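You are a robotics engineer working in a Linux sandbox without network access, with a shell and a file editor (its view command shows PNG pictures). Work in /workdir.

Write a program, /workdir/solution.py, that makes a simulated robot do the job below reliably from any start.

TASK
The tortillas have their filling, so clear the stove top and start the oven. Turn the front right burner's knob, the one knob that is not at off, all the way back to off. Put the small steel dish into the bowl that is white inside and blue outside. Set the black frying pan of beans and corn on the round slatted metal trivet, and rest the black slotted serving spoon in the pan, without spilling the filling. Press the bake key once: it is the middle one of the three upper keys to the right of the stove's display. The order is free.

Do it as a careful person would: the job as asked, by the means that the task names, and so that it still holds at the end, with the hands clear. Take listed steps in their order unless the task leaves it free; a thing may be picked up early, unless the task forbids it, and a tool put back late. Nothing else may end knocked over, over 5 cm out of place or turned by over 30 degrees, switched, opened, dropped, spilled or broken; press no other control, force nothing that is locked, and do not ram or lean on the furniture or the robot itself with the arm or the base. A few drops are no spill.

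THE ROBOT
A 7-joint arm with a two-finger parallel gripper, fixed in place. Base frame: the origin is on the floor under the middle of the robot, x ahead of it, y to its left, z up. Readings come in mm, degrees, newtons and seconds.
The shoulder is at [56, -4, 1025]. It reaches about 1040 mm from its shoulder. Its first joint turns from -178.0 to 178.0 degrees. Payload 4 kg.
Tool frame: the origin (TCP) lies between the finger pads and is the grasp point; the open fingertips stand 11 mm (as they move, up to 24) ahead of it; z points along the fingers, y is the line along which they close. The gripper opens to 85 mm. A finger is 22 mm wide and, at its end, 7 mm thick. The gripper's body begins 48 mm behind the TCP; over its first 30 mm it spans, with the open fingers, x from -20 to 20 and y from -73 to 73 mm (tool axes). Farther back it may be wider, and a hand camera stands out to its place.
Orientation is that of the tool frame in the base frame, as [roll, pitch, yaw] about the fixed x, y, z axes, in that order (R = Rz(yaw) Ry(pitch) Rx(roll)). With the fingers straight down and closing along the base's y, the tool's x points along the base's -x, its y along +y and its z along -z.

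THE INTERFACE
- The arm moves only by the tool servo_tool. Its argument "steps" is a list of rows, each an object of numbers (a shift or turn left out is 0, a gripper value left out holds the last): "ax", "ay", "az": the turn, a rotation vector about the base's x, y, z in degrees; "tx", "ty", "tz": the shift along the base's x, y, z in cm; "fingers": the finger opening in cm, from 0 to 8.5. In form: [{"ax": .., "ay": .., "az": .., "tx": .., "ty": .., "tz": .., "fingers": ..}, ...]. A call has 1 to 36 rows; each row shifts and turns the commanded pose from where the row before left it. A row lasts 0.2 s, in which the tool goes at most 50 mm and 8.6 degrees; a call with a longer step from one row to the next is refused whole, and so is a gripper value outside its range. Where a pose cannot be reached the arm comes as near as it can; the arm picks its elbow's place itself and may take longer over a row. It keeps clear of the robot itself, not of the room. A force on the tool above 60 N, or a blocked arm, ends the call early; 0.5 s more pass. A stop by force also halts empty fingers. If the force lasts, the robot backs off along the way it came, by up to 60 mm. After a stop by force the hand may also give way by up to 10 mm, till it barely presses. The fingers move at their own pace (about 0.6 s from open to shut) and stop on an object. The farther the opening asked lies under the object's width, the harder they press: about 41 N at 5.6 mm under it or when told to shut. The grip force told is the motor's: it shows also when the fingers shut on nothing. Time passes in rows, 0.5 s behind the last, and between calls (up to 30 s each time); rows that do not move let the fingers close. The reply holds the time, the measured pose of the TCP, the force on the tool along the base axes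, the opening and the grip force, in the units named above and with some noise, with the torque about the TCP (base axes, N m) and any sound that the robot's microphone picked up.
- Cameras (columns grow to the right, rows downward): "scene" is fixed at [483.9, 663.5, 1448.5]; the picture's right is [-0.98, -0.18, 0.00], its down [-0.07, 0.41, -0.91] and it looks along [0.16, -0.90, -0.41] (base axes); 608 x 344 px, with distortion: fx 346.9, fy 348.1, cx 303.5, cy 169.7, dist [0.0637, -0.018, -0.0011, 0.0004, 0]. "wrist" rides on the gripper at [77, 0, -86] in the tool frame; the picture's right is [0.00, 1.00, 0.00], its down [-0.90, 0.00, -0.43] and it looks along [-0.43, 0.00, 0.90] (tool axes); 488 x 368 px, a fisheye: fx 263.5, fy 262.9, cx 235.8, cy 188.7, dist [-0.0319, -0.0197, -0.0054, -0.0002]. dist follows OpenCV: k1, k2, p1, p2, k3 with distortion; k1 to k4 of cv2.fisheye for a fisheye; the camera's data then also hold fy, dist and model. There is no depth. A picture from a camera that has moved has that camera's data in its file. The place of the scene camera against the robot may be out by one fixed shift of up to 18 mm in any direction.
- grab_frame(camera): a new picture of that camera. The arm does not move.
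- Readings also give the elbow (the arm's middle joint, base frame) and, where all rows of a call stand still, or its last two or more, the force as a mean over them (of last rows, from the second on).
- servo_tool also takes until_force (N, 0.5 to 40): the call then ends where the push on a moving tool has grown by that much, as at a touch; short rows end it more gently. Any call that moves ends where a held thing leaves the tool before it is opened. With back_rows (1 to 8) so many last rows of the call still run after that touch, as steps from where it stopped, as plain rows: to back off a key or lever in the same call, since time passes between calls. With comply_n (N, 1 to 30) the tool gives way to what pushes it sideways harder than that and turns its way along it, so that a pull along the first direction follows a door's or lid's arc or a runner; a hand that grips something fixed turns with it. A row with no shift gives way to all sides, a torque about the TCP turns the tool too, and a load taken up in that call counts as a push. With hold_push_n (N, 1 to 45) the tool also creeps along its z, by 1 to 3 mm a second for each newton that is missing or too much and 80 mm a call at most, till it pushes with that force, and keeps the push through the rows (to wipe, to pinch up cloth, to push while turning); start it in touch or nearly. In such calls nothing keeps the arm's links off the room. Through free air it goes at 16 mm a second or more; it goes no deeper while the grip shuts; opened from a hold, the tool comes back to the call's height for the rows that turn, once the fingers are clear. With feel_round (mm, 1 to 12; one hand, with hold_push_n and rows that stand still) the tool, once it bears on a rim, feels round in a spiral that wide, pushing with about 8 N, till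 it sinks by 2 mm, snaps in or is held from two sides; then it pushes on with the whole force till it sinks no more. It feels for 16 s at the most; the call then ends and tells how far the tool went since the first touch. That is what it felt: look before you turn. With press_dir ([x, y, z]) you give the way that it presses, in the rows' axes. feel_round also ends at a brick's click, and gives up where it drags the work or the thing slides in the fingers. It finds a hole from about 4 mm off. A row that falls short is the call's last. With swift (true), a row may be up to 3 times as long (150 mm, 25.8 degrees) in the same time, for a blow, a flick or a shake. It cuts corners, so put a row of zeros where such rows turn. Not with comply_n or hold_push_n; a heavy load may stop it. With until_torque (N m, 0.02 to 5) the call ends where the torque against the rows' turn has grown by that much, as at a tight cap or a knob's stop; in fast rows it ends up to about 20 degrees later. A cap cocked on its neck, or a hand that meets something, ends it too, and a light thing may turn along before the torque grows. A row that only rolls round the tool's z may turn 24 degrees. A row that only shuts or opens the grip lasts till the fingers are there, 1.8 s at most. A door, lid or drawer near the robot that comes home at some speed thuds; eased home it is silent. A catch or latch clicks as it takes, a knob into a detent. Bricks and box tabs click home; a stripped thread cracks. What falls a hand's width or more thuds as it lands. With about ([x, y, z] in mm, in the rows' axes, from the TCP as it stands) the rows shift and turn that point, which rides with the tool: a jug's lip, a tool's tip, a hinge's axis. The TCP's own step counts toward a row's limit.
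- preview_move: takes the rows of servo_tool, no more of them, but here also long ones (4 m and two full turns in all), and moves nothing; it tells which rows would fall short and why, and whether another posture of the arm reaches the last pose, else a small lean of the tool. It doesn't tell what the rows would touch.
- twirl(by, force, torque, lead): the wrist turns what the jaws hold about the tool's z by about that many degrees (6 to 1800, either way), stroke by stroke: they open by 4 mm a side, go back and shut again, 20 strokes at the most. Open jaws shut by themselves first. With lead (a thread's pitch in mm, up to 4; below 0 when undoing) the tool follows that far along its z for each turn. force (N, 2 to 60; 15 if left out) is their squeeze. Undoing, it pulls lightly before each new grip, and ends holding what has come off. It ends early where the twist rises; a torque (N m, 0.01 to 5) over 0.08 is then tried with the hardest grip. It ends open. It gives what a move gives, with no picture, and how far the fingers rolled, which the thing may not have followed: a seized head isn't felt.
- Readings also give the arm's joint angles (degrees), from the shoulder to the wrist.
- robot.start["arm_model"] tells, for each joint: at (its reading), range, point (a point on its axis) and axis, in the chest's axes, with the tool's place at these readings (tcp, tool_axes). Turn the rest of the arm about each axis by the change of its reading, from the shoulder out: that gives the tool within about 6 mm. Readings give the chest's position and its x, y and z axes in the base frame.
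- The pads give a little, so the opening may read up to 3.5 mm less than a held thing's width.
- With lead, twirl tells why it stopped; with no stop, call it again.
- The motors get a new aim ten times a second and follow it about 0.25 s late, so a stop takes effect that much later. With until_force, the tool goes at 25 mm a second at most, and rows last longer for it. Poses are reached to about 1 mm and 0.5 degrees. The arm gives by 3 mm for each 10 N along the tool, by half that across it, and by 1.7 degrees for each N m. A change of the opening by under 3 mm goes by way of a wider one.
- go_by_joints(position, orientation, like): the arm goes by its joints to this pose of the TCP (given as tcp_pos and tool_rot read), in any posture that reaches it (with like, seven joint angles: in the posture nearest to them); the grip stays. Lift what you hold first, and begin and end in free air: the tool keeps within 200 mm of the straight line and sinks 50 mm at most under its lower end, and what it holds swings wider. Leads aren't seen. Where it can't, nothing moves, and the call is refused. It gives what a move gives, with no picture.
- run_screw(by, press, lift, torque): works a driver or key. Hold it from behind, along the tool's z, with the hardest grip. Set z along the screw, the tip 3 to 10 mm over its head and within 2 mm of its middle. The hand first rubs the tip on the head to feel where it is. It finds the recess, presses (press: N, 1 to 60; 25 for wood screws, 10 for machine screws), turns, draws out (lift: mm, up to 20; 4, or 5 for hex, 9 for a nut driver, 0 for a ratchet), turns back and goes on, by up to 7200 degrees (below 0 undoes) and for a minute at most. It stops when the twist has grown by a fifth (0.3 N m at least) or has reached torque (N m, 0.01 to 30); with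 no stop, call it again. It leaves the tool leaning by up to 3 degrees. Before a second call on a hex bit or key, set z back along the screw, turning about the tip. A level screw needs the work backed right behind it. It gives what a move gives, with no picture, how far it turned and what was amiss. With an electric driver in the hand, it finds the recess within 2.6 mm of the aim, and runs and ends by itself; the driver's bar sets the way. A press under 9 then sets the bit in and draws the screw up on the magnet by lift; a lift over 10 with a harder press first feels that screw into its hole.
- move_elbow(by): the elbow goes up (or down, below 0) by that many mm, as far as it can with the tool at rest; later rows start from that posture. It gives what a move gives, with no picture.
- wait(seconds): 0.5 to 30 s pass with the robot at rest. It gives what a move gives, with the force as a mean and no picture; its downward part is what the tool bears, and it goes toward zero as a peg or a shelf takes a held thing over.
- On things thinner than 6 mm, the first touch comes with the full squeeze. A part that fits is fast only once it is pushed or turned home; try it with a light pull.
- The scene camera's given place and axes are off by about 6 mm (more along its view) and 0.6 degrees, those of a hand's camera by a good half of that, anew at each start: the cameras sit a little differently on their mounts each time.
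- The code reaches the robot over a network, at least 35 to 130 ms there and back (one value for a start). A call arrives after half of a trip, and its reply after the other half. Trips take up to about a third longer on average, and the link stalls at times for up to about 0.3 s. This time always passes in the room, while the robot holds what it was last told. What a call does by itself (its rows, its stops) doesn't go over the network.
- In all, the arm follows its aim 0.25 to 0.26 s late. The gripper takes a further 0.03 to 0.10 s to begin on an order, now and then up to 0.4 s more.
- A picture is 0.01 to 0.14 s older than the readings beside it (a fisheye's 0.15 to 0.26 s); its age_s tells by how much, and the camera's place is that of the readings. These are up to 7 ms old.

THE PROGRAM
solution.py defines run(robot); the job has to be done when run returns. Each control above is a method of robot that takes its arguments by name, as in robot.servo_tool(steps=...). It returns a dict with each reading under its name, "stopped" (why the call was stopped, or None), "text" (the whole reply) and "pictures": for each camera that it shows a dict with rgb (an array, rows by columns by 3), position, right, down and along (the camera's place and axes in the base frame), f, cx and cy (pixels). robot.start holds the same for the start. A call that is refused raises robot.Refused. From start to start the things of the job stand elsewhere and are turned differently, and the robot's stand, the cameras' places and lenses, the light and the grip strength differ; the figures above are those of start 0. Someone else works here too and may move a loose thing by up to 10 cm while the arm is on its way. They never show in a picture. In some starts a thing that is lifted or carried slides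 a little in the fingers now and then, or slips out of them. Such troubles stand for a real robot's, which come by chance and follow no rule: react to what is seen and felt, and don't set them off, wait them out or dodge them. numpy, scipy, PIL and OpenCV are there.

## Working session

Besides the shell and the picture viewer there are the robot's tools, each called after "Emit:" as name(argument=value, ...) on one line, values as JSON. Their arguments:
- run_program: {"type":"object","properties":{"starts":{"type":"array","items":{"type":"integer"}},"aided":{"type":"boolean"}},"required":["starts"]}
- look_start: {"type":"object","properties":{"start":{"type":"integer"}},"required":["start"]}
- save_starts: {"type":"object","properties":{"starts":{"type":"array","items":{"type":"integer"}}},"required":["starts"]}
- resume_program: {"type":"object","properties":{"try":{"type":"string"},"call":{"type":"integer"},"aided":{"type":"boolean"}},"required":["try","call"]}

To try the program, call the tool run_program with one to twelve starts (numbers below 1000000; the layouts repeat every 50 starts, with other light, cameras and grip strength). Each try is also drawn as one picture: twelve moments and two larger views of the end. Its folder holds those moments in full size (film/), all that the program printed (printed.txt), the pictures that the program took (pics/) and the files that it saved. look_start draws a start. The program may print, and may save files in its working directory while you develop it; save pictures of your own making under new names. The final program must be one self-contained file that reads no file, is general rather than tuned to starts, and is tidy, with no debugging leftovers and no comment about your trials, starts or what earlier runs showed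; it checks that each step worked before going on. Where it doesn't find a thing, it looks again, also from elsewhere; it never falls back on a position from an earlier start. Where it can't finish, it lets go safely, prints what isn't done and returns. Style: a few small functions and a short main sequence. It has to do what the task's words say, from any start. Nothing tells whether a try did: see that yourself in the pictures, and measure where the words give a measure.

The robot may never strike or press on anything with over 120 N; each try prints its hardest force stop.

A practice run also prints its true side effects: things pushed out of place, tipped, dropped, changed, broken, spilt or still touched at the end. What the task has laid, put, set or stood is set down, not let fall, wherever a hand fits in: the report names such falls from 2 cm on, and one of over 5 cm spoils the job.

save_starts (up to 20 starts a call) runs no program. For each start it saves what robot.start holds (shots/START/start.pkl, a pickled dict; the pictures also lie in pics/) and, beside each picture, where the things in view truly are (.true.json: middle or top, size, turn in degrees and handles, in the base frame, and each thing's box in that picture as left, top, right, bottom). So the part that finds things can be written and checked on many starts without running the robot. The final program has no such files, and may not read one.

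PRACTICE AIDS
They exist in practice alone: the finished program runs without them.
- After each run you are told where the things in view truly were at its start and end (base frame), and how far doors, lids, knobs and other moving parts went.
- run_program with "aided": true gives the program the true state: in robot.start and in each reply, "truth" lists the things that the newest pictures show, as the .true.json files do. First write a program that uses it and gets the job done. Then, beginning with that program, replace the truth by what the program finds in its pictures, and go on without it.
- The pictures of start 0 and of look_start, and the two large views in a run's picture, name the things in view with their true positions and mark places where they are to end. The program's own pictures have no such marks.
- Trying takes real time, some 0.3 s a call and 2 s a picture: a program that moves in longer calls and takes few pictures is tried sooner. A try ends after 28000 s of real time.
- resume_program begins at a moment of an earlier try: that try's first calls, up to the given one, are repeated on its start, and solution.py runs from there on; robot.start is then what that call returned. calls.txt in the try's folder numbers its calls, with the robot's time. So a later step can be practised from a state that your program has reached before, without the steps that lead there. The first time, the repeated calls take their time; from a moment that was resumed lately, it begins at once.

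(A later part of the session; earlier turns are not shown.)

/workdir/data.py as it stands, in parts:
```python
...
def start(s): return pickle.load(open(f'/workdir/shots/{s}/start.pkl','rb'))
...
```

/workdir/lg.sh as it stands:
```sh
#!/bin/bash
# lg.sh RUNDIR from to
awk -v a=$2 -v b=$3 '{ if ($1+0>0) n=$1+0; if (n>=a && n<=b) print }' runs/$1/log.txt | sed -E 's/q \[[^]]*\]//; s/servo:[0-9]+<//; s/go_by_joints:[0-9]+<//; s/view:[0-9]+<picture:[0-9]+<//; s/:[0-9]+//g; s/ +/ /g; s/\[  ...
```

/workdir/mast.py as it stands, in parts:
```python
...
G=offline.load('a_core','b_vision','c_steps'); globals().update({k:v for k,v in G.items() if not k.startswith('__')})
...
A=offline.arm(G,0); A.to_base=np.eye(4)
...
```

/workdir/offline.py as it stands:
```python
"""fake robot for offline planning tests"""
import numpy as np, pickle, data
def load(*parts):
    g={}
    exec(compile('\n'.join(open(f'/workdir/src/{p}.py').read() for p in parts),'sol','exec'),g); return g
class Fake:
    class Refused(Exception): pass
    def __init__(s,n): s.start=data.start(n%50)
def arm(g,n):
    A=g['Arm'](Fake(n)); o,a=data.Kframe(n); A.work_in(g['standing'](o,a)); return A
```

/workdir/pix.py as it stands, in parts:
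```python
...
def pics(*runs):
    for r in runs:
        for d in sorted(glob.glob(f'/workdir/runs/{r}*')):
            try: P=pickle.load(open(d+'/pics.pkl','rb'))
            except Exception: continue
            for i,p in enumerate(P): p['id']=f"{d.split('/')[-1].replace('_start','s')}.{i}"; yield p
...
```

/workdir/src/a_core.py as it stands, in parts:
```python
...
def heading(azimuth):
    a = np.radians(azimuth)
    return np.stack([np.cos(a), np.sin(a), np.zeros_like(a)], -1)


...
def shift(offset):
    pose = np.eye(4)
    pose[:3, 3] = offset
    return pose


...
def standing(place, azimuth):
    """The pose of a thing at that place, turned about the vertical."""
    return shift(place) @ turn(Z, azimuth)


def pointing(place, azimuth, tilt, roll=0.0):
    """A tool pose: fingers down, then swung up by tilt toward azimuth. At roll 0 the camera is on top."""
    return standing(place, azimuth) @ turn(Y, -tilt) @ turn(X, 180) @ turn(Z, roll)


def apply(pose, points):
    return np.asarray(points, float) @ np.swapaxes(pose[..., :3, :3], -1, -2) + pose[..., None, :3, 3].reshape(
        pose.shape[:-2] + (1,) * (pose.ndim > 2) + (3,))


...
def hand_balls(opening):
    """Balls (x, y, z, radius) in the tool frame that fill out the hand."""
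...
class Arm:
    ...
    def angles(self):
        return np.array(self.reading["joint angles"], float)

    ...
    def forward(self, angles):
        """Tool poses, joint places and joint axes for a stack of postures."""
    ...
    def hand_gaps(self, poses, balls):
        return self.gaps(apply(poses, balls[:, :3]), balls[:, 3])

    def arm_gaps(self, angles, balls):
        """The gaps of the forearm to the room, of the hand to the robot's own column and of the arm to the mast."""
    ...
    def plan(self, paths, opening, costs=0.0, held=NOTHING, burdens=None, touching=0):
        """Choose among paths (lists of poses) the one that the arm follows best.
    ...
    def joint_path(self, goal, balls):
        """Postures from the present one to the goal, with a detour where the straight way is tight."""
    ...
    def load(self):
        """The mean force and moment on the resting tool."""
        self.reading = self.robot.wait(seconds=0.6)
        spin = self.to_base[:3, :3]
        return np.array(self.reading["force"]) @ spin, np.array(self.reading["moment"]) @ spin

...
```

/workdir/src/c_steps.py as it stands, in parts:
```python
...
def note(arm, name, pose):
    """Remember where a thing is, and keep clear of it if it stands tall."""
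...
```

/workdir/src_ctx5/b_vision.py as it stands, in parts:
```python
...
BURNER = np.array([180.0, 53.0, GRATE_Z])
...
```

Emit:
run_program(starts=[1016,1020,1022,1023,1024,1025,1026,1027,1030,1032], aided=true)

```text
start 1016: the program ran to its end; ended at 523 s after 279 calls; force stops 0; side effects: none; picture: runs/043_start1016/film.png
truly, at the start (base frame, mm): front right burner knob middle [266.0, 259.0, 838.0], turned to 90.0 degrees (shut 0.0, open 180.0); small steel dish middle [401.0, 754.0, 924.0], turned -37.0 degrees; frying pan middle [425.0, 355.0, 999.0], turned -45.0 degrees; trivet middle [515.0, 1.0, 924.0], turned -160.0 degrees; black slotted spoon middle [739.0, 152.0, 930.0], turned -45.0 degrees; bake key middle [548.0, 810.0, 1144.0], slid to -0.0 (shut 0.0, open 2.0); top drawer middle [628.0, 76.0, 778.0], slid to 0.0 (shut 0.0, open 475.0)
truly, at the end (base frame, mm): front right burner knob middle [266.0, 259.0, 838.0], turned to 0.4 degrees (shut 0.0, open 180.0); small steel dish middle [938.0, -114.0, 935.0], turned -125.0 degrees; leftover bowl top [936.0, -119.0, 923.0], turned -104.0 degrees; frying pan middle [568.0, -69.0, 986.0], turned -54.0 degrees; black slotted spoon middle [431.0, 34.0, 980.0], turned -16.0 degrees; bake key middle [548.0, 810.0, 1144.0], slid to -0.0 (shut 0.0, open 2.0)
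truly, parts that move: front right burner knob turns from 0 (shut) to 180 (open) degrees: 90 at the start, 0.4 to 90 on the way, 0.4 at the end; bake key slides from 0 (shut) to 2 (open) mm: -0 at the start, -0 to 1.5 on the way, -0 at the end; top drawer slides from 0 (shut) to 475 (open) mm: 0 at the start, 0 to 0 on the way, 0 at the end; back right burner knob turns from 0 (shut) to 180 (open) degrees: 0 at the start, 0 to 0 on the way, 0 at the end; browning dial turns from 0 (shut) to 240 (open) degrees: 100 at the start, 100 to 100 on the way, 100 at the end; toaster lever slides from 0 (shut) to 58 (open) mm: -0 at the start, -0 to -0 on the way, -0 at the end; narrow cupboard drawer slides from 0 (shut) to 475 (open) mm: 0 at the start, 0 to 0 on the way, 0 at the end; blender power key slides from 0 (shut) to 2 (open) mm: -0 at the start, -0 to -0 on the way, -0 at the end
dish_into_bowl: the dish has been moved
All done.

start 1020: the program ran to its end; ended at 433 s after 231 calls; force stops 0; side effects: none; picture: runs/043_start1020/film.png
truly, at the start (base frame, mm): front right burner knob middle [321.0, -155.0, 838.0], turned to 90.0 degrees (shut 0.0, open 180.0); small steel dish middle [709.0, 94.0, 924.0], turned -89.0 degrees; leftover bowl top [394.0, -812.0, 923.0], turned -158.0 degrees; frying pan middle [501.0, -200.0, 999.0], turned -90.0 degrees; trivet middle [372.0, -444.0, 924.0], turned -124.0 degrees; black slotted spoon middle [580.0, -565.0, 930.0], turned -90.0 degrees; bake key middle [910.0, 35.0, 1144.0], slid to -0.0 (shut 0.0, open 2.0); right grate middle [614.0, -97.0, 927.0], turned -90.0 degrees; back right burner knob middle [321.0, -76.0, 838.0], turned to 0.0 degrees (shut 0.0, open 180.0)
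truly, at the end (base frame, mm): front right burner knob middle [321.0, -155.0, 838.0], turned to 0.2 degrees (shut 0.0, open 180.0); small steel dish middle [392.0, -813.0, 935.0], turned -123.0 degrees; leftover bowl top [394.0, -812.0, 923.0], turned -158.0 degrees; frying pan middle [337.0, -527.0, 986.0], turned -115.0 degrees; black slotted spoon middle [357.0, -360.0, 980.0], turned -75.0 degrees; bake key middle [910.0, 35.0, 1144.0], slid to -0.0 (shut 0.0, open 2.0); open bag of shredded cheese middle [686.0, -512.0, 1010.0], turned -92.0 degrees
truly, parts that move: front right burner knob turns from 0 (shut) to 180 (open) degrees: 90 at the start, 0.2 to 90 on the way, 0.2 at the end; bake key slides from 0 (shut) to 2 (open) mm: -0 at the start, -0 to 1.5 on the way, -0 at the end; back right burner knob turns from 0 (shut) to 180 (open) degrees: 0 at the start, 0 to 0 on the way, 0 at the end; top drawer slides from 0 (shut) to 475 (open) mm: 0 at the start, 0 to 0 on the way, 0 at the end; browning dial turns from 0 (shut) to 240 (open) degrees: 100 at the start, 100 to 100 on the way, 100 at the end; blender power key slides from 0 (shut) to 2 (open) mm: -0 at the start, -0 to -0 on the way, -0 at the end; toaster lever slides from 0 (shut) to 58 (open) mm: -0 at the start, -0 to -0 on the way, -0 at the end; blender pulse key slides from 0 (shut) to 2 (open) mm: -0 at the start, -0 to -0 on the way, -0 at the end
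All done.

start 1022: the program ran to its end; ended at 500 s after 257 calls; force stops 0; side effects: none; picture: runs/043_start1022/film.png
truly, at the start (base frame, mm): front right burner knob middle [371.0, 95.0, 838.0], turned to 90.0 degrees (shut 0.0, open 180.0); small steel dish middle [829.0, 364.0, 924.0], turned -88.0 degrees; frying pan middle [551.0, 50.0, 999.0], turned -90.0 degrees; trivet middle [452.0, -284.0, 924.0], turned 157.0 degrees; black slotted spoon middle [630.0, -315.0, 930.0], turned -90.0 degrees; bake key middle [960.0, 285.0, 1144.0], slid to -0.0 (shut 0.0, open 2.0)
truly, at the end (base frame, mm): front right burner knob middle [371.0, 95.0, 838.0], turned to 0.2 degrees (shut 0.0, open 180.0); small steel dish middle [538.0, -657.0, 935.0], turned 132.0 degrees; leftover bowl top [540.0, -654.0, 923.0], turned 63.0 degrees; frying pan middle [417.0, -366.0, 986.0], turned -115.0 degrees; black slotted spoon middle [435.0, -200.0, 980.0], turned -76.0 degrees; bake key middle [960.0, 285.0, 1144.0], slid to -0.0 (shut 0.0, open 2.0); open bag of shredded cheese middle [736.0, -262.0, 1010.0], turned -92.0 degrees
truly, parts that move: front right burner knob turns from 0 (shut) to 180 (open) degrees: 90 at the start, 0.2 to 90 on the way, 0.2 at the end; bake key slides from 0 (shut) to 2 (open) mm: -0 at the start, -0 to 1.5 on the way, -0 at the end; back right burner knob turns from 0 (shut) to 180 (open) degrees: 0 at the start, 0 to 0 on the way, 0 at the end; top drawer slides from 0 (shut) to 475 (open) mm: 0 at the start, 0 to 0 on the way, 0 at the end; browning dial turns from 0 (shut) to 240 (open) degrees: 100 at the start, 100 to 100 on the way, 100 at the end; narrow cupboard drawer slides from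 0 (shut) to 475 (open) mm: 0 at the start, 0 to 0 on the way, 0 at the end; blender power key slides from 0 (shut) to 2 (open) mm: -0 at the start, -0 to -0 on the way, -0 at the end; blender pulse key slides from 0 (shut) to 2 (open) mm: -0 at the start, -0 to -0 on the way, -0 at the end
All done.

start 1023: the program ran to its end; ended at 530 s after 263 calls; force stops 0; side effects: none; picture: runs/043_start1023/film.png
truly, at the start (base frame, mm): front right burner knob middle [400.0, -54.0, 838.0], turned to 90.0 degrees (shut 0.0, open 180.0); small steel dish middle [928.0, -225.0, 924.0], turned -2.0 degrees; leftover bowl top [37.0, -740.0, 923.0], turned -1.0 degrees; frying pan middle [496.0, -213.0, 999.0], turned -135.0 degrees; trivet middle [144.0, -358.0, 924.0], turned 84.0 degrees; black slotted spoon middle [294.0, -527.0, 930.0], turned -135.0 degrees; bake key middle [952.0, -336.0, 1144.0], slid to -0.0 (shut 0.0, open 2.0); open bag of shredded cheese middle [406.0, -564.0, 1010.0], turned -137.0 degrees
truly, at the end (base frame, mm): front right burner knob middle [400.0, -54.0, 838.0], turned to 0.3 degrees (shut 0.0, open 180.0); small steel dish middle [40.0, -738.0, 935.0], turned -99.0 degrees; leftover bowl top [37.0, -740.0, 923.0], turned -1.0 degrees; frying pan middle [101.0, -437.0, 986.0], turned -119.0 degrees; black slotted spoon middle [133.0, -272.0, 980.0], turned -80.0 degrees; bake key middle [952.0, -336.0, 1144.0], slid to -0.0 (shut 0.0, open 2.0); open bag of shredded cheese middle [406.0, -564.0, 1010.0], turned -137.0 degrees
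truly, parts that move: front right burner knob turns from 0 (shut) to 180 (open) degrees: 90 at the start, 0.3 to 90 on the way, 0.3 at the end; bake key slides from 0 (shut) to 2 (open) mm: -0 at the start, -0 to 1.5 on the way, -0 at the end; back right burner knob turns from 0 (shut) to 180 (open) degrees: 0 at the start, 0 to 0 on the way, 0 at the end; top drawer slides from 0 (shut) to 475 (open) mm: 0 at the start, 0 to 0 on the way, 0 at the end; browning dial turns from 0 (shut) to 240 (open) degrees: 100 at the start, 100 to 100 on the way, 100 at the end; toaster lever slides from 0 (shut) to 58 (open) mm: -0 at the start, -0 to -0 on the way, -0 at the end; blender power key slides from 0 (shut) to 2 (open) mm: -0 at the start, -0 to -0 on the way, -0 at the end; blender pulse key slides from 0 (shut) to 2 (open) mm: -0 at the start, -0 to -0 on the way, -0 at the end
All done.

start 1024: the program ran to its end; ended at 424 s after 229 calls; force stops 0; side effects: none; picture: runs/043_start1024/film.png
truly, at the start (base frame, mm): front right burner knob middle [337.0, 188.0, 838.0], turned to 90.0 degrees (shut 0.0, open 180.0); small steel dish middle [455.0, 663.0, 924.0], turned -95.0 degrees; frying pan middle [496.0, 284.0, 999.0], turned -45.0 degrees; trivet middle [642.0, -66.0, 924.0], turned -57.0 degrees; black slotted spoon middle [810.0, 81.0, 930.0], turned -45.0 degrees; bake key middle [619.0, 739.0, 1144.0], slid to -0.0 (shut 0.0, open 2.0); back right burner knob middle [281.0, 244.0, 838.0], turned to 0.0 degrees (shut 0.0, open 180.0)
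truly, at the end (base frame, mm): front right burner knob middle [337.0, 188.0, 838.0], turned to -0.0 degrees (shut 0.0, open 180.0); small steel dish middle [908.0, -359.0, 935.0], turned -126.0 degrees; leftover bowl top [905.0, -356.0, 923.0], turned -21.0 degrees; frying pan middle [683.0, -145.0, 986.0], turned -65.0 degrees; black slotted spoon middle [570.0, -21.0, 980.0], turned -25.0 degrees; bake key middle [619.0, 739.0, 1144.0], slid to -0.0 (shut 0.0, open 2.0); open bag of shredded cheese middle [847.0, 194.0, 1010.0], turned -47.0 degrees
truly, parts that move: front right burner knob turns from 0 (shut) to 180 (open) degrees: 90 at the start, -0 to 90 on the way, -0 at the end; bake key slides from 0 (shut) to 2 (open) mm: -0 at the start, -0 to 1.5 on the way, -0 at the end; back right burner knob turns from 0 (shut) to 180 (open) degrees: 0 at the start, 0 to 0 on the way, 0 at the end; top drawer slides from 0 (shut) to 475 (open) mm: 0 at the start, 0 to 0 on the way, 0 at the end; browning dial turns from 0 (shut) to 240 (open) degrees: 100 at the start, 100 to 100 on the way, 100 at the end; toaster lever slides from 0 (shut) to 58 (open) mm: -0 at the start, -0 to -0 on the way, -0 at the end; blender power key slides from 0 (shut) to 2 (open) mm: -0 at the start, -0 to -0 on the way, -0 at the end; blender pulse key slides from 0 (shut) to 2 (open) mm: -0 at the start, -0 to -0 on the way, -0 at the end
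All done.

start 1025: the program ran to its end; ended at 505 s after 257 calls; force stops 0; side effects: none; picture: runs/043_start1025/film.png
truly, at the start (base frame, mm): front right burner knob middle [421.0, 45.0, 838.0], turned to 90.0 degrees (shut 0.0, open 180.0); small steel dish middle [806.0, 297.0, 924.0], turned -122.0 degrees; leftover bowl top [422.0, -758.0, 923.0], turned -72.0 degrees; frying pan middle [601.0, 0.0, 999.0], turned -90.0 degrees; trivet middle [406.0, -169.0, 924.0], turned 14.0 degrees; black slotted spoon middle [650.0, -564.0, 930.0], turned -106.0 degrees; bake key middle [1010.0, 235.0, 1144.0], slid to -0.0 (shut 0.0, open 2.0)
truly, at the end (base frame, mm): front right burner knob middle [421.0, 45.0, 838.0], turned to 2.4 degrees (shut 0.0, open 180.0); small steel dish middle [421.0, -764.0, 935.0], turned -133.0 degrees; leftover bowl top [422.0, -759.0, 923.0], turned -71.0 degrees; frying pan middle [408.0, -256.0, 986.0], turned -90.0 degrees; black slotted spoon middle [354.0, -98.0, 980.0], turned -53.0 degrees; bake key middle [1010.0, 235.0, 1144.0], slid to -0.0 (shut 0.0, open 2.0); front right burner cap middle [595.0, 103.0, 930.0], turned -90.0 degrees
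truly, parts that move: front right burner knob turns from 0 (shut) to 180 (open) degrees: 90 at the start, 0 to 90 on the way, 2.4 at the end; bake key slides from 0 (shut) to 2 (open) mm: -0 at the start, -0 to 1.5 on the way, -0 at the end; back right burner knob turns from 0 (shut) to 180 (open) degrees: 0 at the start, 0 to 0 on the way, 0 at the end; top drawer slides from 0 (shut) to 475 (open) mm: 0 at the start, 0 to 0 on the way, 0 at the end; browning dial turns from 0 (shut) to 240 (open) degrees: 100 at the start, 100 to 100 on the way, 100 at the end; toaster lever slides from 0 (shut) to 58 (open) mm: -0 at the start, -0 to -0 on the way, -0 at the end; blender power key slides from 0 (shut) to 2 (open) mm: -0 at the start, -0 to -0 on the way, -0 at the end; blender pulse key slides from 0 (shut) to 2 (open) mm: -0 at the start, -0 to -0 on the way, -0 at the end
All done.

start 1026: the program ran to its end; ended at 484 s after 256 calls; force stops 0; side effects: none; picture: runs/043_start1026/film.png
truly, at the start (base frame, mm): front right burner knob middle [371.0, -155.0, 838.0], turned to 90.0 degrees (shut 0.0, open 180.0); small steel dish middle [781.0, 104.0, 924.0], turned -89.0 degrees; leftover bowl top [419.0, -695.0, 923.0], turned -173.0 degrees; frying pan middle [551.0, -200.0, 999.0], turned -90.0 degrees; trivet middle [461.0, -448.0, 924.0], turned 83.0 degrees; black slotted spoon middle [630.0, -565.0, 930.0], turned -90.0 degrees; front tortilla middle [539.0, 298.0, 951.0]
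truly, at the end (base frame, mm): front right burner knob middle [371.0, -155.0, 838.0], turned to 0.1 degrees (shut 0.0, open 180.0); small steel dish middle [418.0, -693.0, 935.0], turned 153.0 degrees; leftover bowl top [419.0, -695.0, 923.0], turned -173.0 degrees; frying pan middle [410.0, -523.0, 986.0], turned -125.0 degrees; black slotted spoon middle [458.0, -358.0, 980.0], turned -85.0 degrees; open bag of shredded cheese middle [736.0, -512.0, 1010.0], turned -92.0 degrees; cereal bowl middle [419.0, -695.0, 949.0], turned -173.0 degrees
truly, parts that move: front right burner knob turns from 0 (shut) to 180 (open) degrees: 90 at the start, 0.1 to 90 on the way, 0.1 at the end; back right burner knob turns from 0 (shut) to 180 (open) degrees: 0 at the start, 0 to 0 on the way, 0 at the end; bake key slides from 0 (shut) to 2 (open) mm: -0 at the start, -0 to 1.5 on the way, -0 at the end; top drawer slides from 0 (shut) to 475 (open) mm: 0 at the start, 0 to 0 on the way, 0 at the end; browning dial turns from 0 (shut) to 240 (open) degrees: 100 at the start, 100 to 100 on the way, 100 at the end; toaster lever slides from 0 (shut) to 58 (open) mm: -0 at the start, -0 to -0 on the way, -0 at the end; blender power key slides from 0 (shut) to 2 (open) mm: -0 at the start, -0 to -0 on the way, -0 at the end; blender pulse key slides from 0 (shut) to 2 (open) mm: -0 at the start, -0 to -0 on the way, -0 at the end
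dish_into_bowl: the dish has been moved
All done.

start 1027: the program ran to its end; ended at 0 s after 0 calls; force stops 0; side effects: none; picture: runs/043_start1027/film.png
truly, at the start (base frame, mm): front right burner knob middle [321.0, -155.0, 838.0], turned to 90.0 degrees (shut 0.0, open 180.0); small steel dish middle [741.0, 101.0, 924.0], turned 54.0 degrees; leftover bowl top [422.0, -772.0, 923.0], turned -32.0 degrees; frying pan middle [501.0, -200.0, 999.0], turned -90.0 degrees; trivet middle [305.0, -460.0, 924.0], turned -27.0 degrees; black slotted spoon middle [580.0, -565.0, 930.0], turned -90.0 degrees; back right burner knob middle [321.0, -76.0, 838.0], turned to 0.0 degrees (shut 0.0, open 180.0); front tortilla middle [489.0, 298.0, 951.0]; right grate middle [614.0, -97.0, 927.0], turned -90.0 degrees; back left burner knob middle [321.0, 276.0, 838.0], turned to 0.0 degrees (shut 0.0, open 180.0); baking sheet middle [582.0, 306.0, 959.0], turned -90.0 degrees; left grate middle [614.0, 297.0, 927.0], turned -90.0 degrees; back right burner cap middle [732.0, -97.0, 930.0], turned -90.0 degrees; front left burner knob middle [321.0, 355.0, 838.0], turned to 0.0 degrees (shut 0.0, open 180.0); back tortilla middle [684.0, 292.0, 952.0]
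truly, at the end (base frame, mm): front right burner knob middle [321.0, -155.0, 838.0], turned to 90.0 degrees (shut 0.0, open 180.0); small steel dish middle [741.0, 101.0, 924.0], turned 54.0 degrees; leftover bowl top [422.0, -772.0, 923.0], turned -32.0 degrees; frying pan middle [501.0, -200.0, 999.0], turned -90.0 degrees; trivet middle [305.0, -460.0, 924.0], turned -27.0 degrees; black slotted spoon middle [580.0, -565.0, 930.0], turned -90.0 degrees; back right burner knob middle [321.0, -76.0, 838.0], turned to 0.0 degrees (shut 0.0, open 180.0); front tortilla middle [489.0, 298.0, 951.0]; right grate middle [614.0, -97.0, 927.0], turned -90.0 degrees; back left burner knob middle [321.0, 276.0, 838.0], turned to 0.0 degrees (shut 0.0, open 180.0); baking sheet middle [582.0, 306.0, 959.0], turned -90.0 degrees; left grate middle [614.0, 297.0, 927.0], turned -90.0 degrees; back right burner cap middle [732.0, -97.0, 930.0], turned -90.0 degrees; front left burner knob middle [321.0, 355.0, 838.0], turned to 0.0 degrees (shut 0.0, open 180.0); back tortilla middle [684.0, 292.0, 952.0]
truly, parts that move: front right burner knob turns from 0 (shut) to 180 (open) degrees: 90 at the start, 90 to 90 on the way, 90 at the end; back right burner knob turns from 0 (shut) to 180 (open) degrees: 0 at the start, 0 to 0 on the way, 0 at the end; back left burner knob turns from 0 (shut) to 180 (open) degrees: 0 at the start, 0 to 0 on the way, 0 at the end; front left burner knob turns from 0 (shut) to 180 (open) degrees: 0 at the start, 0 to 0 on the way, 0 at the end
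find_stove: the arm finds no free way there
find_stove: the arm finds no free way there
find_stove: the arm finds no free way there
find_stove: the arm finds no free way there
find_stove: the arm finds no free way there
find_stove: the arm finds no free way there
find_stove: the arm finds no free way there
find_stove: the arm finds no free way there
Not done: turn_knob_off, dish_into_bowl, spoon_into_pan, pan_onto_trivet, press_bake_key

start 1030: the program ran to its end; ended at 569 s after 296 calls; force stops 0; side effects: none; picture: runs/043_start1030/film.png
truly, at the start (base frame, mm): front right burner knob middle [321.0, 145.0, 838.0], turned to 90.0 degrees (shut 0.0, open 180.0); small steel dish middle [699.0, 400.0, 924.0], turned -11.0 degrees; frying pan middle [501.0, 100.0, 999.0], turned -90.0 degrees; trivet middle [341.0, -145.0, 924.0], turned -38.0 degrees; black slotted spoon middle [580.0, -265.0, 930.0], turned -90.0 degrees; bake key middle [910.0, 335.0, 1144.0], slid to -0.0 (shut 0.0, open 2.0)
truly, at the end (base frame, mm): front right burner knob middle [321.0, 145.0, 838.0], turned to 0.4 degrees (shut 0.0, open 180.0); small steel dish middle [350.0, -706.0, 935.0], turned -39.0 degrees; leftover bowl top [350.0, -701.0, 923.0], turned -148.0 degrees; frying pan middle [353.0, -236.0, 986.0], turned -85.0 degrees; black slotted spoon middle [288.0, -79.0, 980.0], turned -46.0 degrees; bake key middle [910.0, 335.0, 1144.0], slid to -0.0 (shut 0.0, open 2.0)
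truly, parts that move: front right burner knob turns from 0 (shut) to 180 (open) degrees: 90 at the start, 0.4 to 90 on the way, 0.4 at the end; bake key slides from 0 (shut) to 2 (open) mm: -0 at the start, -0 to 1.5 on the way, -0 at the end; back right burner knob turns from 0 (shut) to 180 (open) degrees: 0 at the start, 0 to 0 on the way, 0 at the end; top drawer slides from 0 (shut) to 475 (open) mm: 0 at the start, 0 to 0 on the way, 0 at the end; browning dial turns from 0 (shut) to 240 (open) degrees: 100 at the start, 100 to 100 on the way, 100 at the end; blender power key slides from 0 (shut) to 2 (open) mm: -0 at the start, -0 to -0 on the way, -0 at the end; narrow cupboard drawer slides from 0 (shut) to 475 (open) mm: 0 at the start, 0 to 0 on the way, 0 at the end; blender pulse key slides from 0 (shut) to 2 (open) mm: -0 at the start, -0 to -0 on the way, -0 at the end
dish_into_bowl: the fingers missed the dish
All done.

start 1032: the program ran to its end; ended at 472 s after 249 calls; force stops 0; side effects: none; picture: runs/043_start1032/film.png
truly, at the start (base frame, mm): front right burner knob middle [266.0, 259.0, 838.0], turned to 90.0 degrees (shut 0.0, open 180.0); small steel dish middle [377.0, 745.0, 924.0], turned 130.0 degrees; frying pan middle [425.0, 355.0, 999.0], turned -45.0 degrees; trivet middle [491.0, 28.0, 924.0], turned 167.0 degrees; black slotted spoon middle [739.0, 152.0, 930.0], turned -45.0 degrees; bake key middle [548.0, 810.0, 1144.0], slid to -0.0 (shut 0.0, open 2.0)
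truly, at the end (base frame, mm): front right burner knob middle [266.0, 259.0, 838.0], turned to 0.0 degrees (shut 0.0, open 180.0); small steel dish middle [924.0, -215.0, 935.0], turned 93.0 degrees; leftover bowl top [921.0, -210.0, 923.0], turned -80.0 degrees; frying pan middle [535.0, -48.0, 986.0], turned -60.0 degrees; black slotted spoon middle [410.0, 63.0, 980.0], turned -21.0 degrees; bake key middle [548.0, 810.0, 1144.0], slid to -0.0 (shut 0.0, open 2.0)
truly, parts that move: front right burner knob turns from 0 (shut) to 180 (open) degrees: 90 at the start, 0 to 90 on the way, 0 at the end; bake key slides from 0 (shut) to 2 (open) mm: -0 at the start, -0 to 1.5 on the way, -0 at the end; back right burner knob turns from 0 (shut) to 180 (open) degrees: 0 at the start, 0 to 0 on the way, 0 at the end; top drawer slides from 0 (shut) to 475 (open) mm: 0 at the start, 0 to 0 on the way, 0 at the end; browning dial turns from 0 (shut) to 240 (open) degrees: 100 at the start, 100 to 100 on the way, 100 at the end; blender power key slides from 0 (shut) to 2 (open) mm: -0 at the start, -0 to -0 on the way, -0 at the end; toaster lever slides from 0 (shut) to 58 (open) mm: -0 at the start, -0 to -0 on the way, -0 at the end; blender pulse key slides from 0 (shut) to 2 (open) mm: -0 at the start, -0 to -0 on the way, -0 at the end
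All done.
```

Emit:
save_starts(starts=[1027,1100,1101,1105,1109,1110,1112,1114,1115,1117,1118,1119,1120,1126,1127,1133,1134,1137,1123,1135])

```text
shots/1027: start.pkl, pics/000_scene.true.json, pics/000_wrist.true.json
shots/1100: start.pkl, pics/000_scene.true.json, pics/000_wrist.true.json
shots/1101: start.pkl, pics/000_scene.true.json, pics/000_wrist.true.json
shots/1105: start.pkl, pics/000_scene.true.json, pics/000_wrist.true.json
shots/1109: start.pkl, pics/000_scene.true.json, pics/000_wrist.true.json
shots/1110: start.pkl, pics/000_scene.true.json, pics/000_wrist.true.json
shots/1112: start.pkl, pics/000_scene.true.json, pics/000_wrist.true.json
shots/1114: start.pkl, pics/000_scene.true.json, pics/000_wrist.true.json
shots/1115: start.pkl, pics/000_scene.true.json, pics/000_wrist.true.json
shots/1117: start.pkl, pics/000_scene.true.json, pics/000_wrist.true.json
shots/1118: start.pkl, pics/000_scene.true.json, pics/000_wrist.true.json
shots/1119: start.pkl, pics/000_scene.true.json, pics/000_wrist.true.json
shots/1120: start.pkl, pics/000_scene.true.json, pics/000_wrist.true.json
shots/1126: start.pkl, pics/000_scene.true.json, pics/000_wrist.true.json
shots/1127: start.pkl, pics/000_scene.true.json, pics/000_wrist.true.json
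shots/1133: start.pkl, pics/000_scene.true.json, pics/000_wrist.true.json
shots/1134: start.pkl, pics/000_scene.true.json, pics/000_wrist.true.json
shots/1137: start.pkl, pics/000_scene.true.json, pics/000_wrist.true.json
shots/1123: start.pkl, pics/000_scene.true.json, pics/000_wrist.true.json
shots/1135: start.pkl, pics/000_scene.true.json, pics/000_wrist.true.json
```

```bash
cd /workdir; python3 rep.py 043 | cut -c1-170 | uniq; OMP_NUM_THREADS=1 python3 mast.py 043 | cut -c1-170; grep -n "knob" runs/043_start1025/log.txt | sed -E 's/ M \[[^]]*\]//; s/:[0-9]+//g; s/ +/ /g' | tail -16 | cut -c1-190
```

```text
043s1016 MOVED small steel dish [448.1 253.7 924. ] [489. 238. 924.] -37.0 -36.0 0 call 94
043s1016 TROUBLE the dish has been moved call 98 check_same_place:819<check_unmoved:830<pick:908<pick_dish:1025<dish_into_bowl:1059
043s1016 MOVED small steel dish [ 215.7 -742.6  942. ] [ 210.8 -739.   935. ] -134.0 -125.0 0 call 139
043s1020 MOVED small steel dish [  73.9 -660.4  941. ] [  70.9 -659.4  935. ] -116.0 -123.0 0 call 108
043s1024 MOVED small steel dish [  21.7 -795.1  942. ] [  16.8 -792.9  935. ] -127.0 -126.0 0 call 106
043s1025 MOVED small steel dish [   0.2 -810.9  941. ] [  -2.8 -805.9  935. ] -135.0 -133.0 1 call 109
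043s1026 MOVED small steel dish [409.9 259.5 924. ] [488.9 250.6 924. ] -89.0 -89.0 0 call 93
043s1026 TROUBLE the dish has been moved call 94 check_same_place:819<check_unmoved:830<pick:908<pick_dish:1025<dish_into_bowl:1059
043s1027 TROUBLE the arm finds no free way there call 0 joint_path:349<travel:356<begin:379<find_stove:842
043s1030 TROUBLE the fingers missed the dish call 102 pick:912<pick_dish:1025<dish_into_bowl:1059
starts [168. 203.]
refused 1
('joints', 'face') 785 mast 156 ('043_start1023', '259') head 174 ('043_start1023', '185') [-114.   -9.  -18.  100.  -16.   77.   47.]
('joints', 'spoon_into_pan') 46 mast 182 ('043_start1016', '169') head 183 ('043_start1016', '169') [ 67.  14. -10.  74.  17.  82. -84.]
('joints', 'turn_knob_off') 46 mast 170 ('043_start1020', '45') head 175 ('043_start1020', '45') [ -28.   -5.    7.  111.   -2.   71. -145.]
('servo', 'calibrate_camera') 9 mast 197 ('043_start1032', '14') head 196 ('043_start1032', '14') [55. 11.  1. 58.  0. 93.  1.]
('servo', 'pan_onto_trivet') 270 mast 169 ('043_start1030', '197') head 174 ('043_start1023', '188') [-114.   -9.  -18.  100.  -16.   77.   47.]
('servo', 'spoon_into_pan') 90 mast 180 ('043_start1016', '173') head 183 ('043_start1016', '174') [ 67.  14. -10.  74.  17.  83. -84.]
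('servo', 'turn_knob_off') 180 mast 171 ('043_start1020', '68') head 175 ('043_start1020', '68') [ -27.   -5.    7.  111.   -2.   71. -145.]
64 servo t106 [-32.9 -0.3 920.7] e F [0.6 0.8 0.5] w 56.4 0.1 q [-48 31 -78 120 40 56 130] servo<grip<find_knob<turn_knob_off
65 servo t107 [-32.9 -0.3 920.7] e F [-0.4 0.4 -0.2] w 56.4 0.1 q [-48 31 -78 120 40 56 130] servo<move<find_knob<turn_knob_off
66 PIC 11 wrist view<picture<find_knob<turn_knob_off
67:#S spot_knob pic 11 (array([ -1. , 2.2, 838. ]), np.float64(2.5)) 3.1
68 servo t108 [-28. 3.5 900.5] e F [ 0.2 -0.9 0.2] w 56.4 0.0 q [-44 32 -74 121 43 53 127] servo<move<pinch_knob<turn_knob_off
69 servo t111 [-20.1 2.8 846.9] e F [-0.1 -0.3 -0.3] w 56.4 0.0 q [-37 38 -64 124 52 46 119] servo<move<pinch_knob<turn_knob_off
70 servo t113 [-21. 2.9 846.7] e F [-3.1 2.4 -0.3] w 12.2 30.2 q [-37 38 -64 124 52 46 119] servo<grip<pinch_knob<turn_knob_off
71 wait t114 [-20.9 2.9 846.7] e [1 1 0] [0 0 0] F [-2. 1.6 -0.6] w 12.2 29.8 q [-37 38 -64 124 52 46 120] load<pinch_knob<turn_knob_off
72 servo t115 [-19.9 2.5 846.6] e F [ 0.7 -0.2 0.6] w 56.8 0.1 q [-37 38 -64 124 52 46 120] servo<grip<pinch_knob<turn_knob_off
73 servo t117 [-27.6 2.6 900.6] e F [ 0.7 1.2 -0.3] w 56.8 0.0 q [-45 33 -74 121 42 53 127] servo<move<pinch_knob<turn_knob_off
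74 servo t118 [-33.4 -0.2 920.6] e F [-0. -0.2 -0.1] w 56.8 0.1 q [-49 31 -78 120 39 56 130] servo<move<find_knob<turn_knob_off
75 servo t119 [-33.3 -0. 920.4] e F [ 0.3 -0.1 -0.8] w 56.8 0.0 q [-48 31 -78 120 39 56 130] servo<grip<find_knob<turn_knob_off
76 servo t119 [-33.3 -0. 920.4] e F [ 0.2 -0.8 -0.5] w 56.8 0.1 q [-48 31 -78 120 39 56 130] servo<move<find_knob<turn_knob_off
77 PIC 12 wrist view<picture<find_knob<turn_knob_off
78:#S spot_knob pic 12 (array([ -1., 2., 838.]), np.float64(2.0)) 2.4
79 servo t122 [ -25.5 -1.3 1049.3] e F [-0.5 -0.7 -0.3] w 56.8 0.1 q [-60 25 -94 102 28 77 142] servo<move<withdraw<turn_knob_off
```

```bash
cd /workdir; ./lg.sh 043_start1030 92 103 130 | grep -v go_by; grep -h "REFUSED" runs/043*/log.txt | cut -c1-260
cat > t.py <<'E'
from spoonplan import *
import mast,glob
for s in sorted(int(d.split('/')[1]) for d in glob.glob('shots/*')):
    R=offline.Fake(0); R.start=data.start(s); A=G['Arm'](R)
    pose=pointing(A.shoulder+270*heading(0)+300*Z,0,20,180); n,q=A.plan([[pose]],85,0.)
    b=hand_balls(85); g0=np.hstack([A.hand_gaps(A.forward(A.angles[None])[0],b),A.arm_gaps(A.angles[None],b)])[0]
    try: w=A.joint_path(q,b); r='ok'
    except Trouble: r='NO'
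    if r=='NO' or g0.min()<25: print(s,r,A.angles,A.pose[:3,3],'->',q,'start gaps hand',int(g0[:-7].min()),'arm',g0[-7:])
E
OMP_NUM_THREADS=1 timeout 500 python3 t.py
```

```text
92 PIC 18 wrist sighting<find<dish_into_bowl
#S spot_dish pic 18 0.86 ok 380.1 252.6 912.0 0.0 err -1.1 0.3 0.0
94 PIC 19 wrist sighting<find<dish_into_bowl
#S spot_dish pic 19 0.90 ok 380.1 253.0 912.0 0.0 err -1.1 0.7 0.0
95 servo t172 [339.6 227.4 1086.7] e F [-1.1 -0.1 -0.2] w 22.0 0.0 grip<pick<pick_dish<dish_into_bowl
98 servo t180 [272.5 238.8 1019.1] e F [-0.4 -0.1 0.4] w 22.0 0.1 move<pick<pick_dish<dish_into_bowl
99 servo t183 [310.7 256.4 973.6] e F [0.1 0.4 0.2] w 22.0 0.0 move<pick<pick_dish<dish_into_bowl
100 PIC 20 wrist sighting<check_unmoved<pick<pick_dish<dish_into_bowl
#S spot_dish pic 20 0.71 ok 374.6 253.5 912.0 0.0 err -6.6 1.2 0.0
101 servo t184 [313.7 257.9 970. ] e F [0.4 0.3 0.1] w 22.0 0.2 stopped in row 1: the force on the tool changed by as much as was 
102 servo t185 [313.7 258.2 970.5] e F [0. 0.2 0.2] w 22.0 0.1 grip<pick<pick_dish<dish_into_bowl
## TROUBLE the fingers missed the dish call 102 pick<pick_dish<dish_into_bowl
103 servo t187 [310.9 259.7 1062.7] e F [-0.3 0.8 0.1] w 22.0 0.1 move<withdraw
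192 go_by_joints REFUSED it found no way there; nothing moved {'position': [319.0, -554.0, 1272.0], 'like': [-133.0, 49.0, -83.0, 117.0, 27.0, -43.0, 85.0], 'orientation': [72.0, -30.0, 55.0]} go_by_joints:369<travel:362<reach_round_handle:1213<carry_pan:1241<
1027 NO [-104.  -24.  -74.   90.  -23.   96. -152.] [ 372.   32. 1129.] -> [ 53. -17.  25.  69.  17. 108. 161.] start gaps hand 58 arm [ 60.  60.  60.  60.  60. 202.  14.]
1110 NO [-107.  -31.  -68.   90.  -29.  101. -144.] [ 371.   37. 1129.] -> [ 53. -17.  25.  69.  17. 108. 161.] start gaps hand 58 arm [ 60.  60.  60.  60.  60. 202.  56.]
1114 NO [-104.  -24.  -74.   90.  -23.   96. -152.] [ 372.   30. 1129.] -> [ 53. -17.  25.  69.  17. 108. 161.] start gaps hand 57 arm [ 60.  60.  60.  60.  60. 202.  14.]
```

```bash
cd /workdir; sed -n '/^101 /p;/^99 /p' runs/043_start1030/log.txt | cut -c1-330; ./lg.sh 043_start1030 112 135 110 | grep -v go_by | grep "pick\|MOVED" | head -12; cat > t.py <<'E'
from spoonplan import *
import pickle,cv2
P=pickle.load(open('runs/043_start1030/pics.pkl','rb')); p=P[20]
cv2.imwrite('/tmp/a.png',cv2.resize(p['data']['rgb'][...,::-1],None,fx=1.6,fy=1.6))
A=offline.arm(G,30); note(A,'pan',standing(BURNER,-95.5)); T=shift([3,1.5,-3.6])@p['tcp']; b=hand_balls(22); g=A.hand_gaps(T,b)
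print(T[:3].round(2).tolist())
for i in np.argsort(g)[:5]: print(b[i],apply(T,b[i,:3]),g[i].round(1))
E
python3 t.py
```

```text
99 servo t183 [310.7 256.4 973.6] e F [0.1 0.4 0.2] M [0.0, 0.01, -0.01] w 22.0 0.0 q [43 33  6 92 24 13  8]   servo:384<move:399<pick:906<pick_dish:1025<dish_into_bowl:1059
101 servo t184 [313.7 257.9 970. ] e F [0.4 0.3 0.1] M [0.04, -0.01, 0.01] w 22.0 0.2 q [43 34  6 92 24 13  9] stopped in row 1: the force on the tool changed by as much as was aske  servo:384<move:399<pinch:883<pick:909<pick_dish:1025<dish_into_bowl:1059
122 servo t224 [339.7 228. 1086.8] e F [0.1 -0.1 0.9] w 22.0 0.0 grip<pick<pick_dish<dish_into_bowl
127 servo t237 [272.6 266.4 1016.8] e F [-0.2 0.2 -0.5] w 22.0 0.0 move<pick<pick_dish<dish_into_bowl
128 servo t240 [309.8 248.3 972.3] e F [-0.8 -0.5 -0.4] w 22.0 0.1 move<pick<pick_dish<dish_into_bowl
129 PIC 25 wrist sighting<check_unmoved<pick<pick_dish<dish_into_bowl
130 servo t243 [334.1 236.1 945.2] e F [0.7 -0.1 0.2] w 22.0 0.2 move<pinch<pick<pick_dish<dish_into_bowl
131 servo t244 [333.8 235.7 945.1] e F [0.9 0.1 0.8] w 11.0 0.1 grip<pinch<pick<pick_dish<dish_into_bowl
132 servo t246 [336.2 237. 941.6] e F [0.2 -1.4 2.2] w 11.0 0.0 press<pinch<pick<pick_dish<dish_into_bowl
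133 servo t247 [336.4 237. 941.9] e F [0.8 -0.7 1.8] w 5.7 32.2 grip<pinch<pick<pick_dish<dish_into_bowl
134 servo t249 [326.2 228. 1043.8] e F [0.1 -0.4 -0.2] w 5.7 32.3 move<pick<pick_dish<dish_into_bowl
[[0.17, 0.77, 0.62, 313.72], [0.84, -0.44, 0.31, 257.87], [0.51, 0.47, -0.72, 970.0]]
[  0.  -6. -92.  42.] [ 252.  232. 1034.] 11.3
[-20.   0. -82.  22.] [ 259.  216. 1019.] 12.7
[  0.   6. -92.  42.] [ 261.  227. 1039.] 14.7
[  7. -15.  20.   4.] [316. 277. 952.] 19.4
[  6. -16.   7.   6.] [307. 272. 960.] 21.8
```

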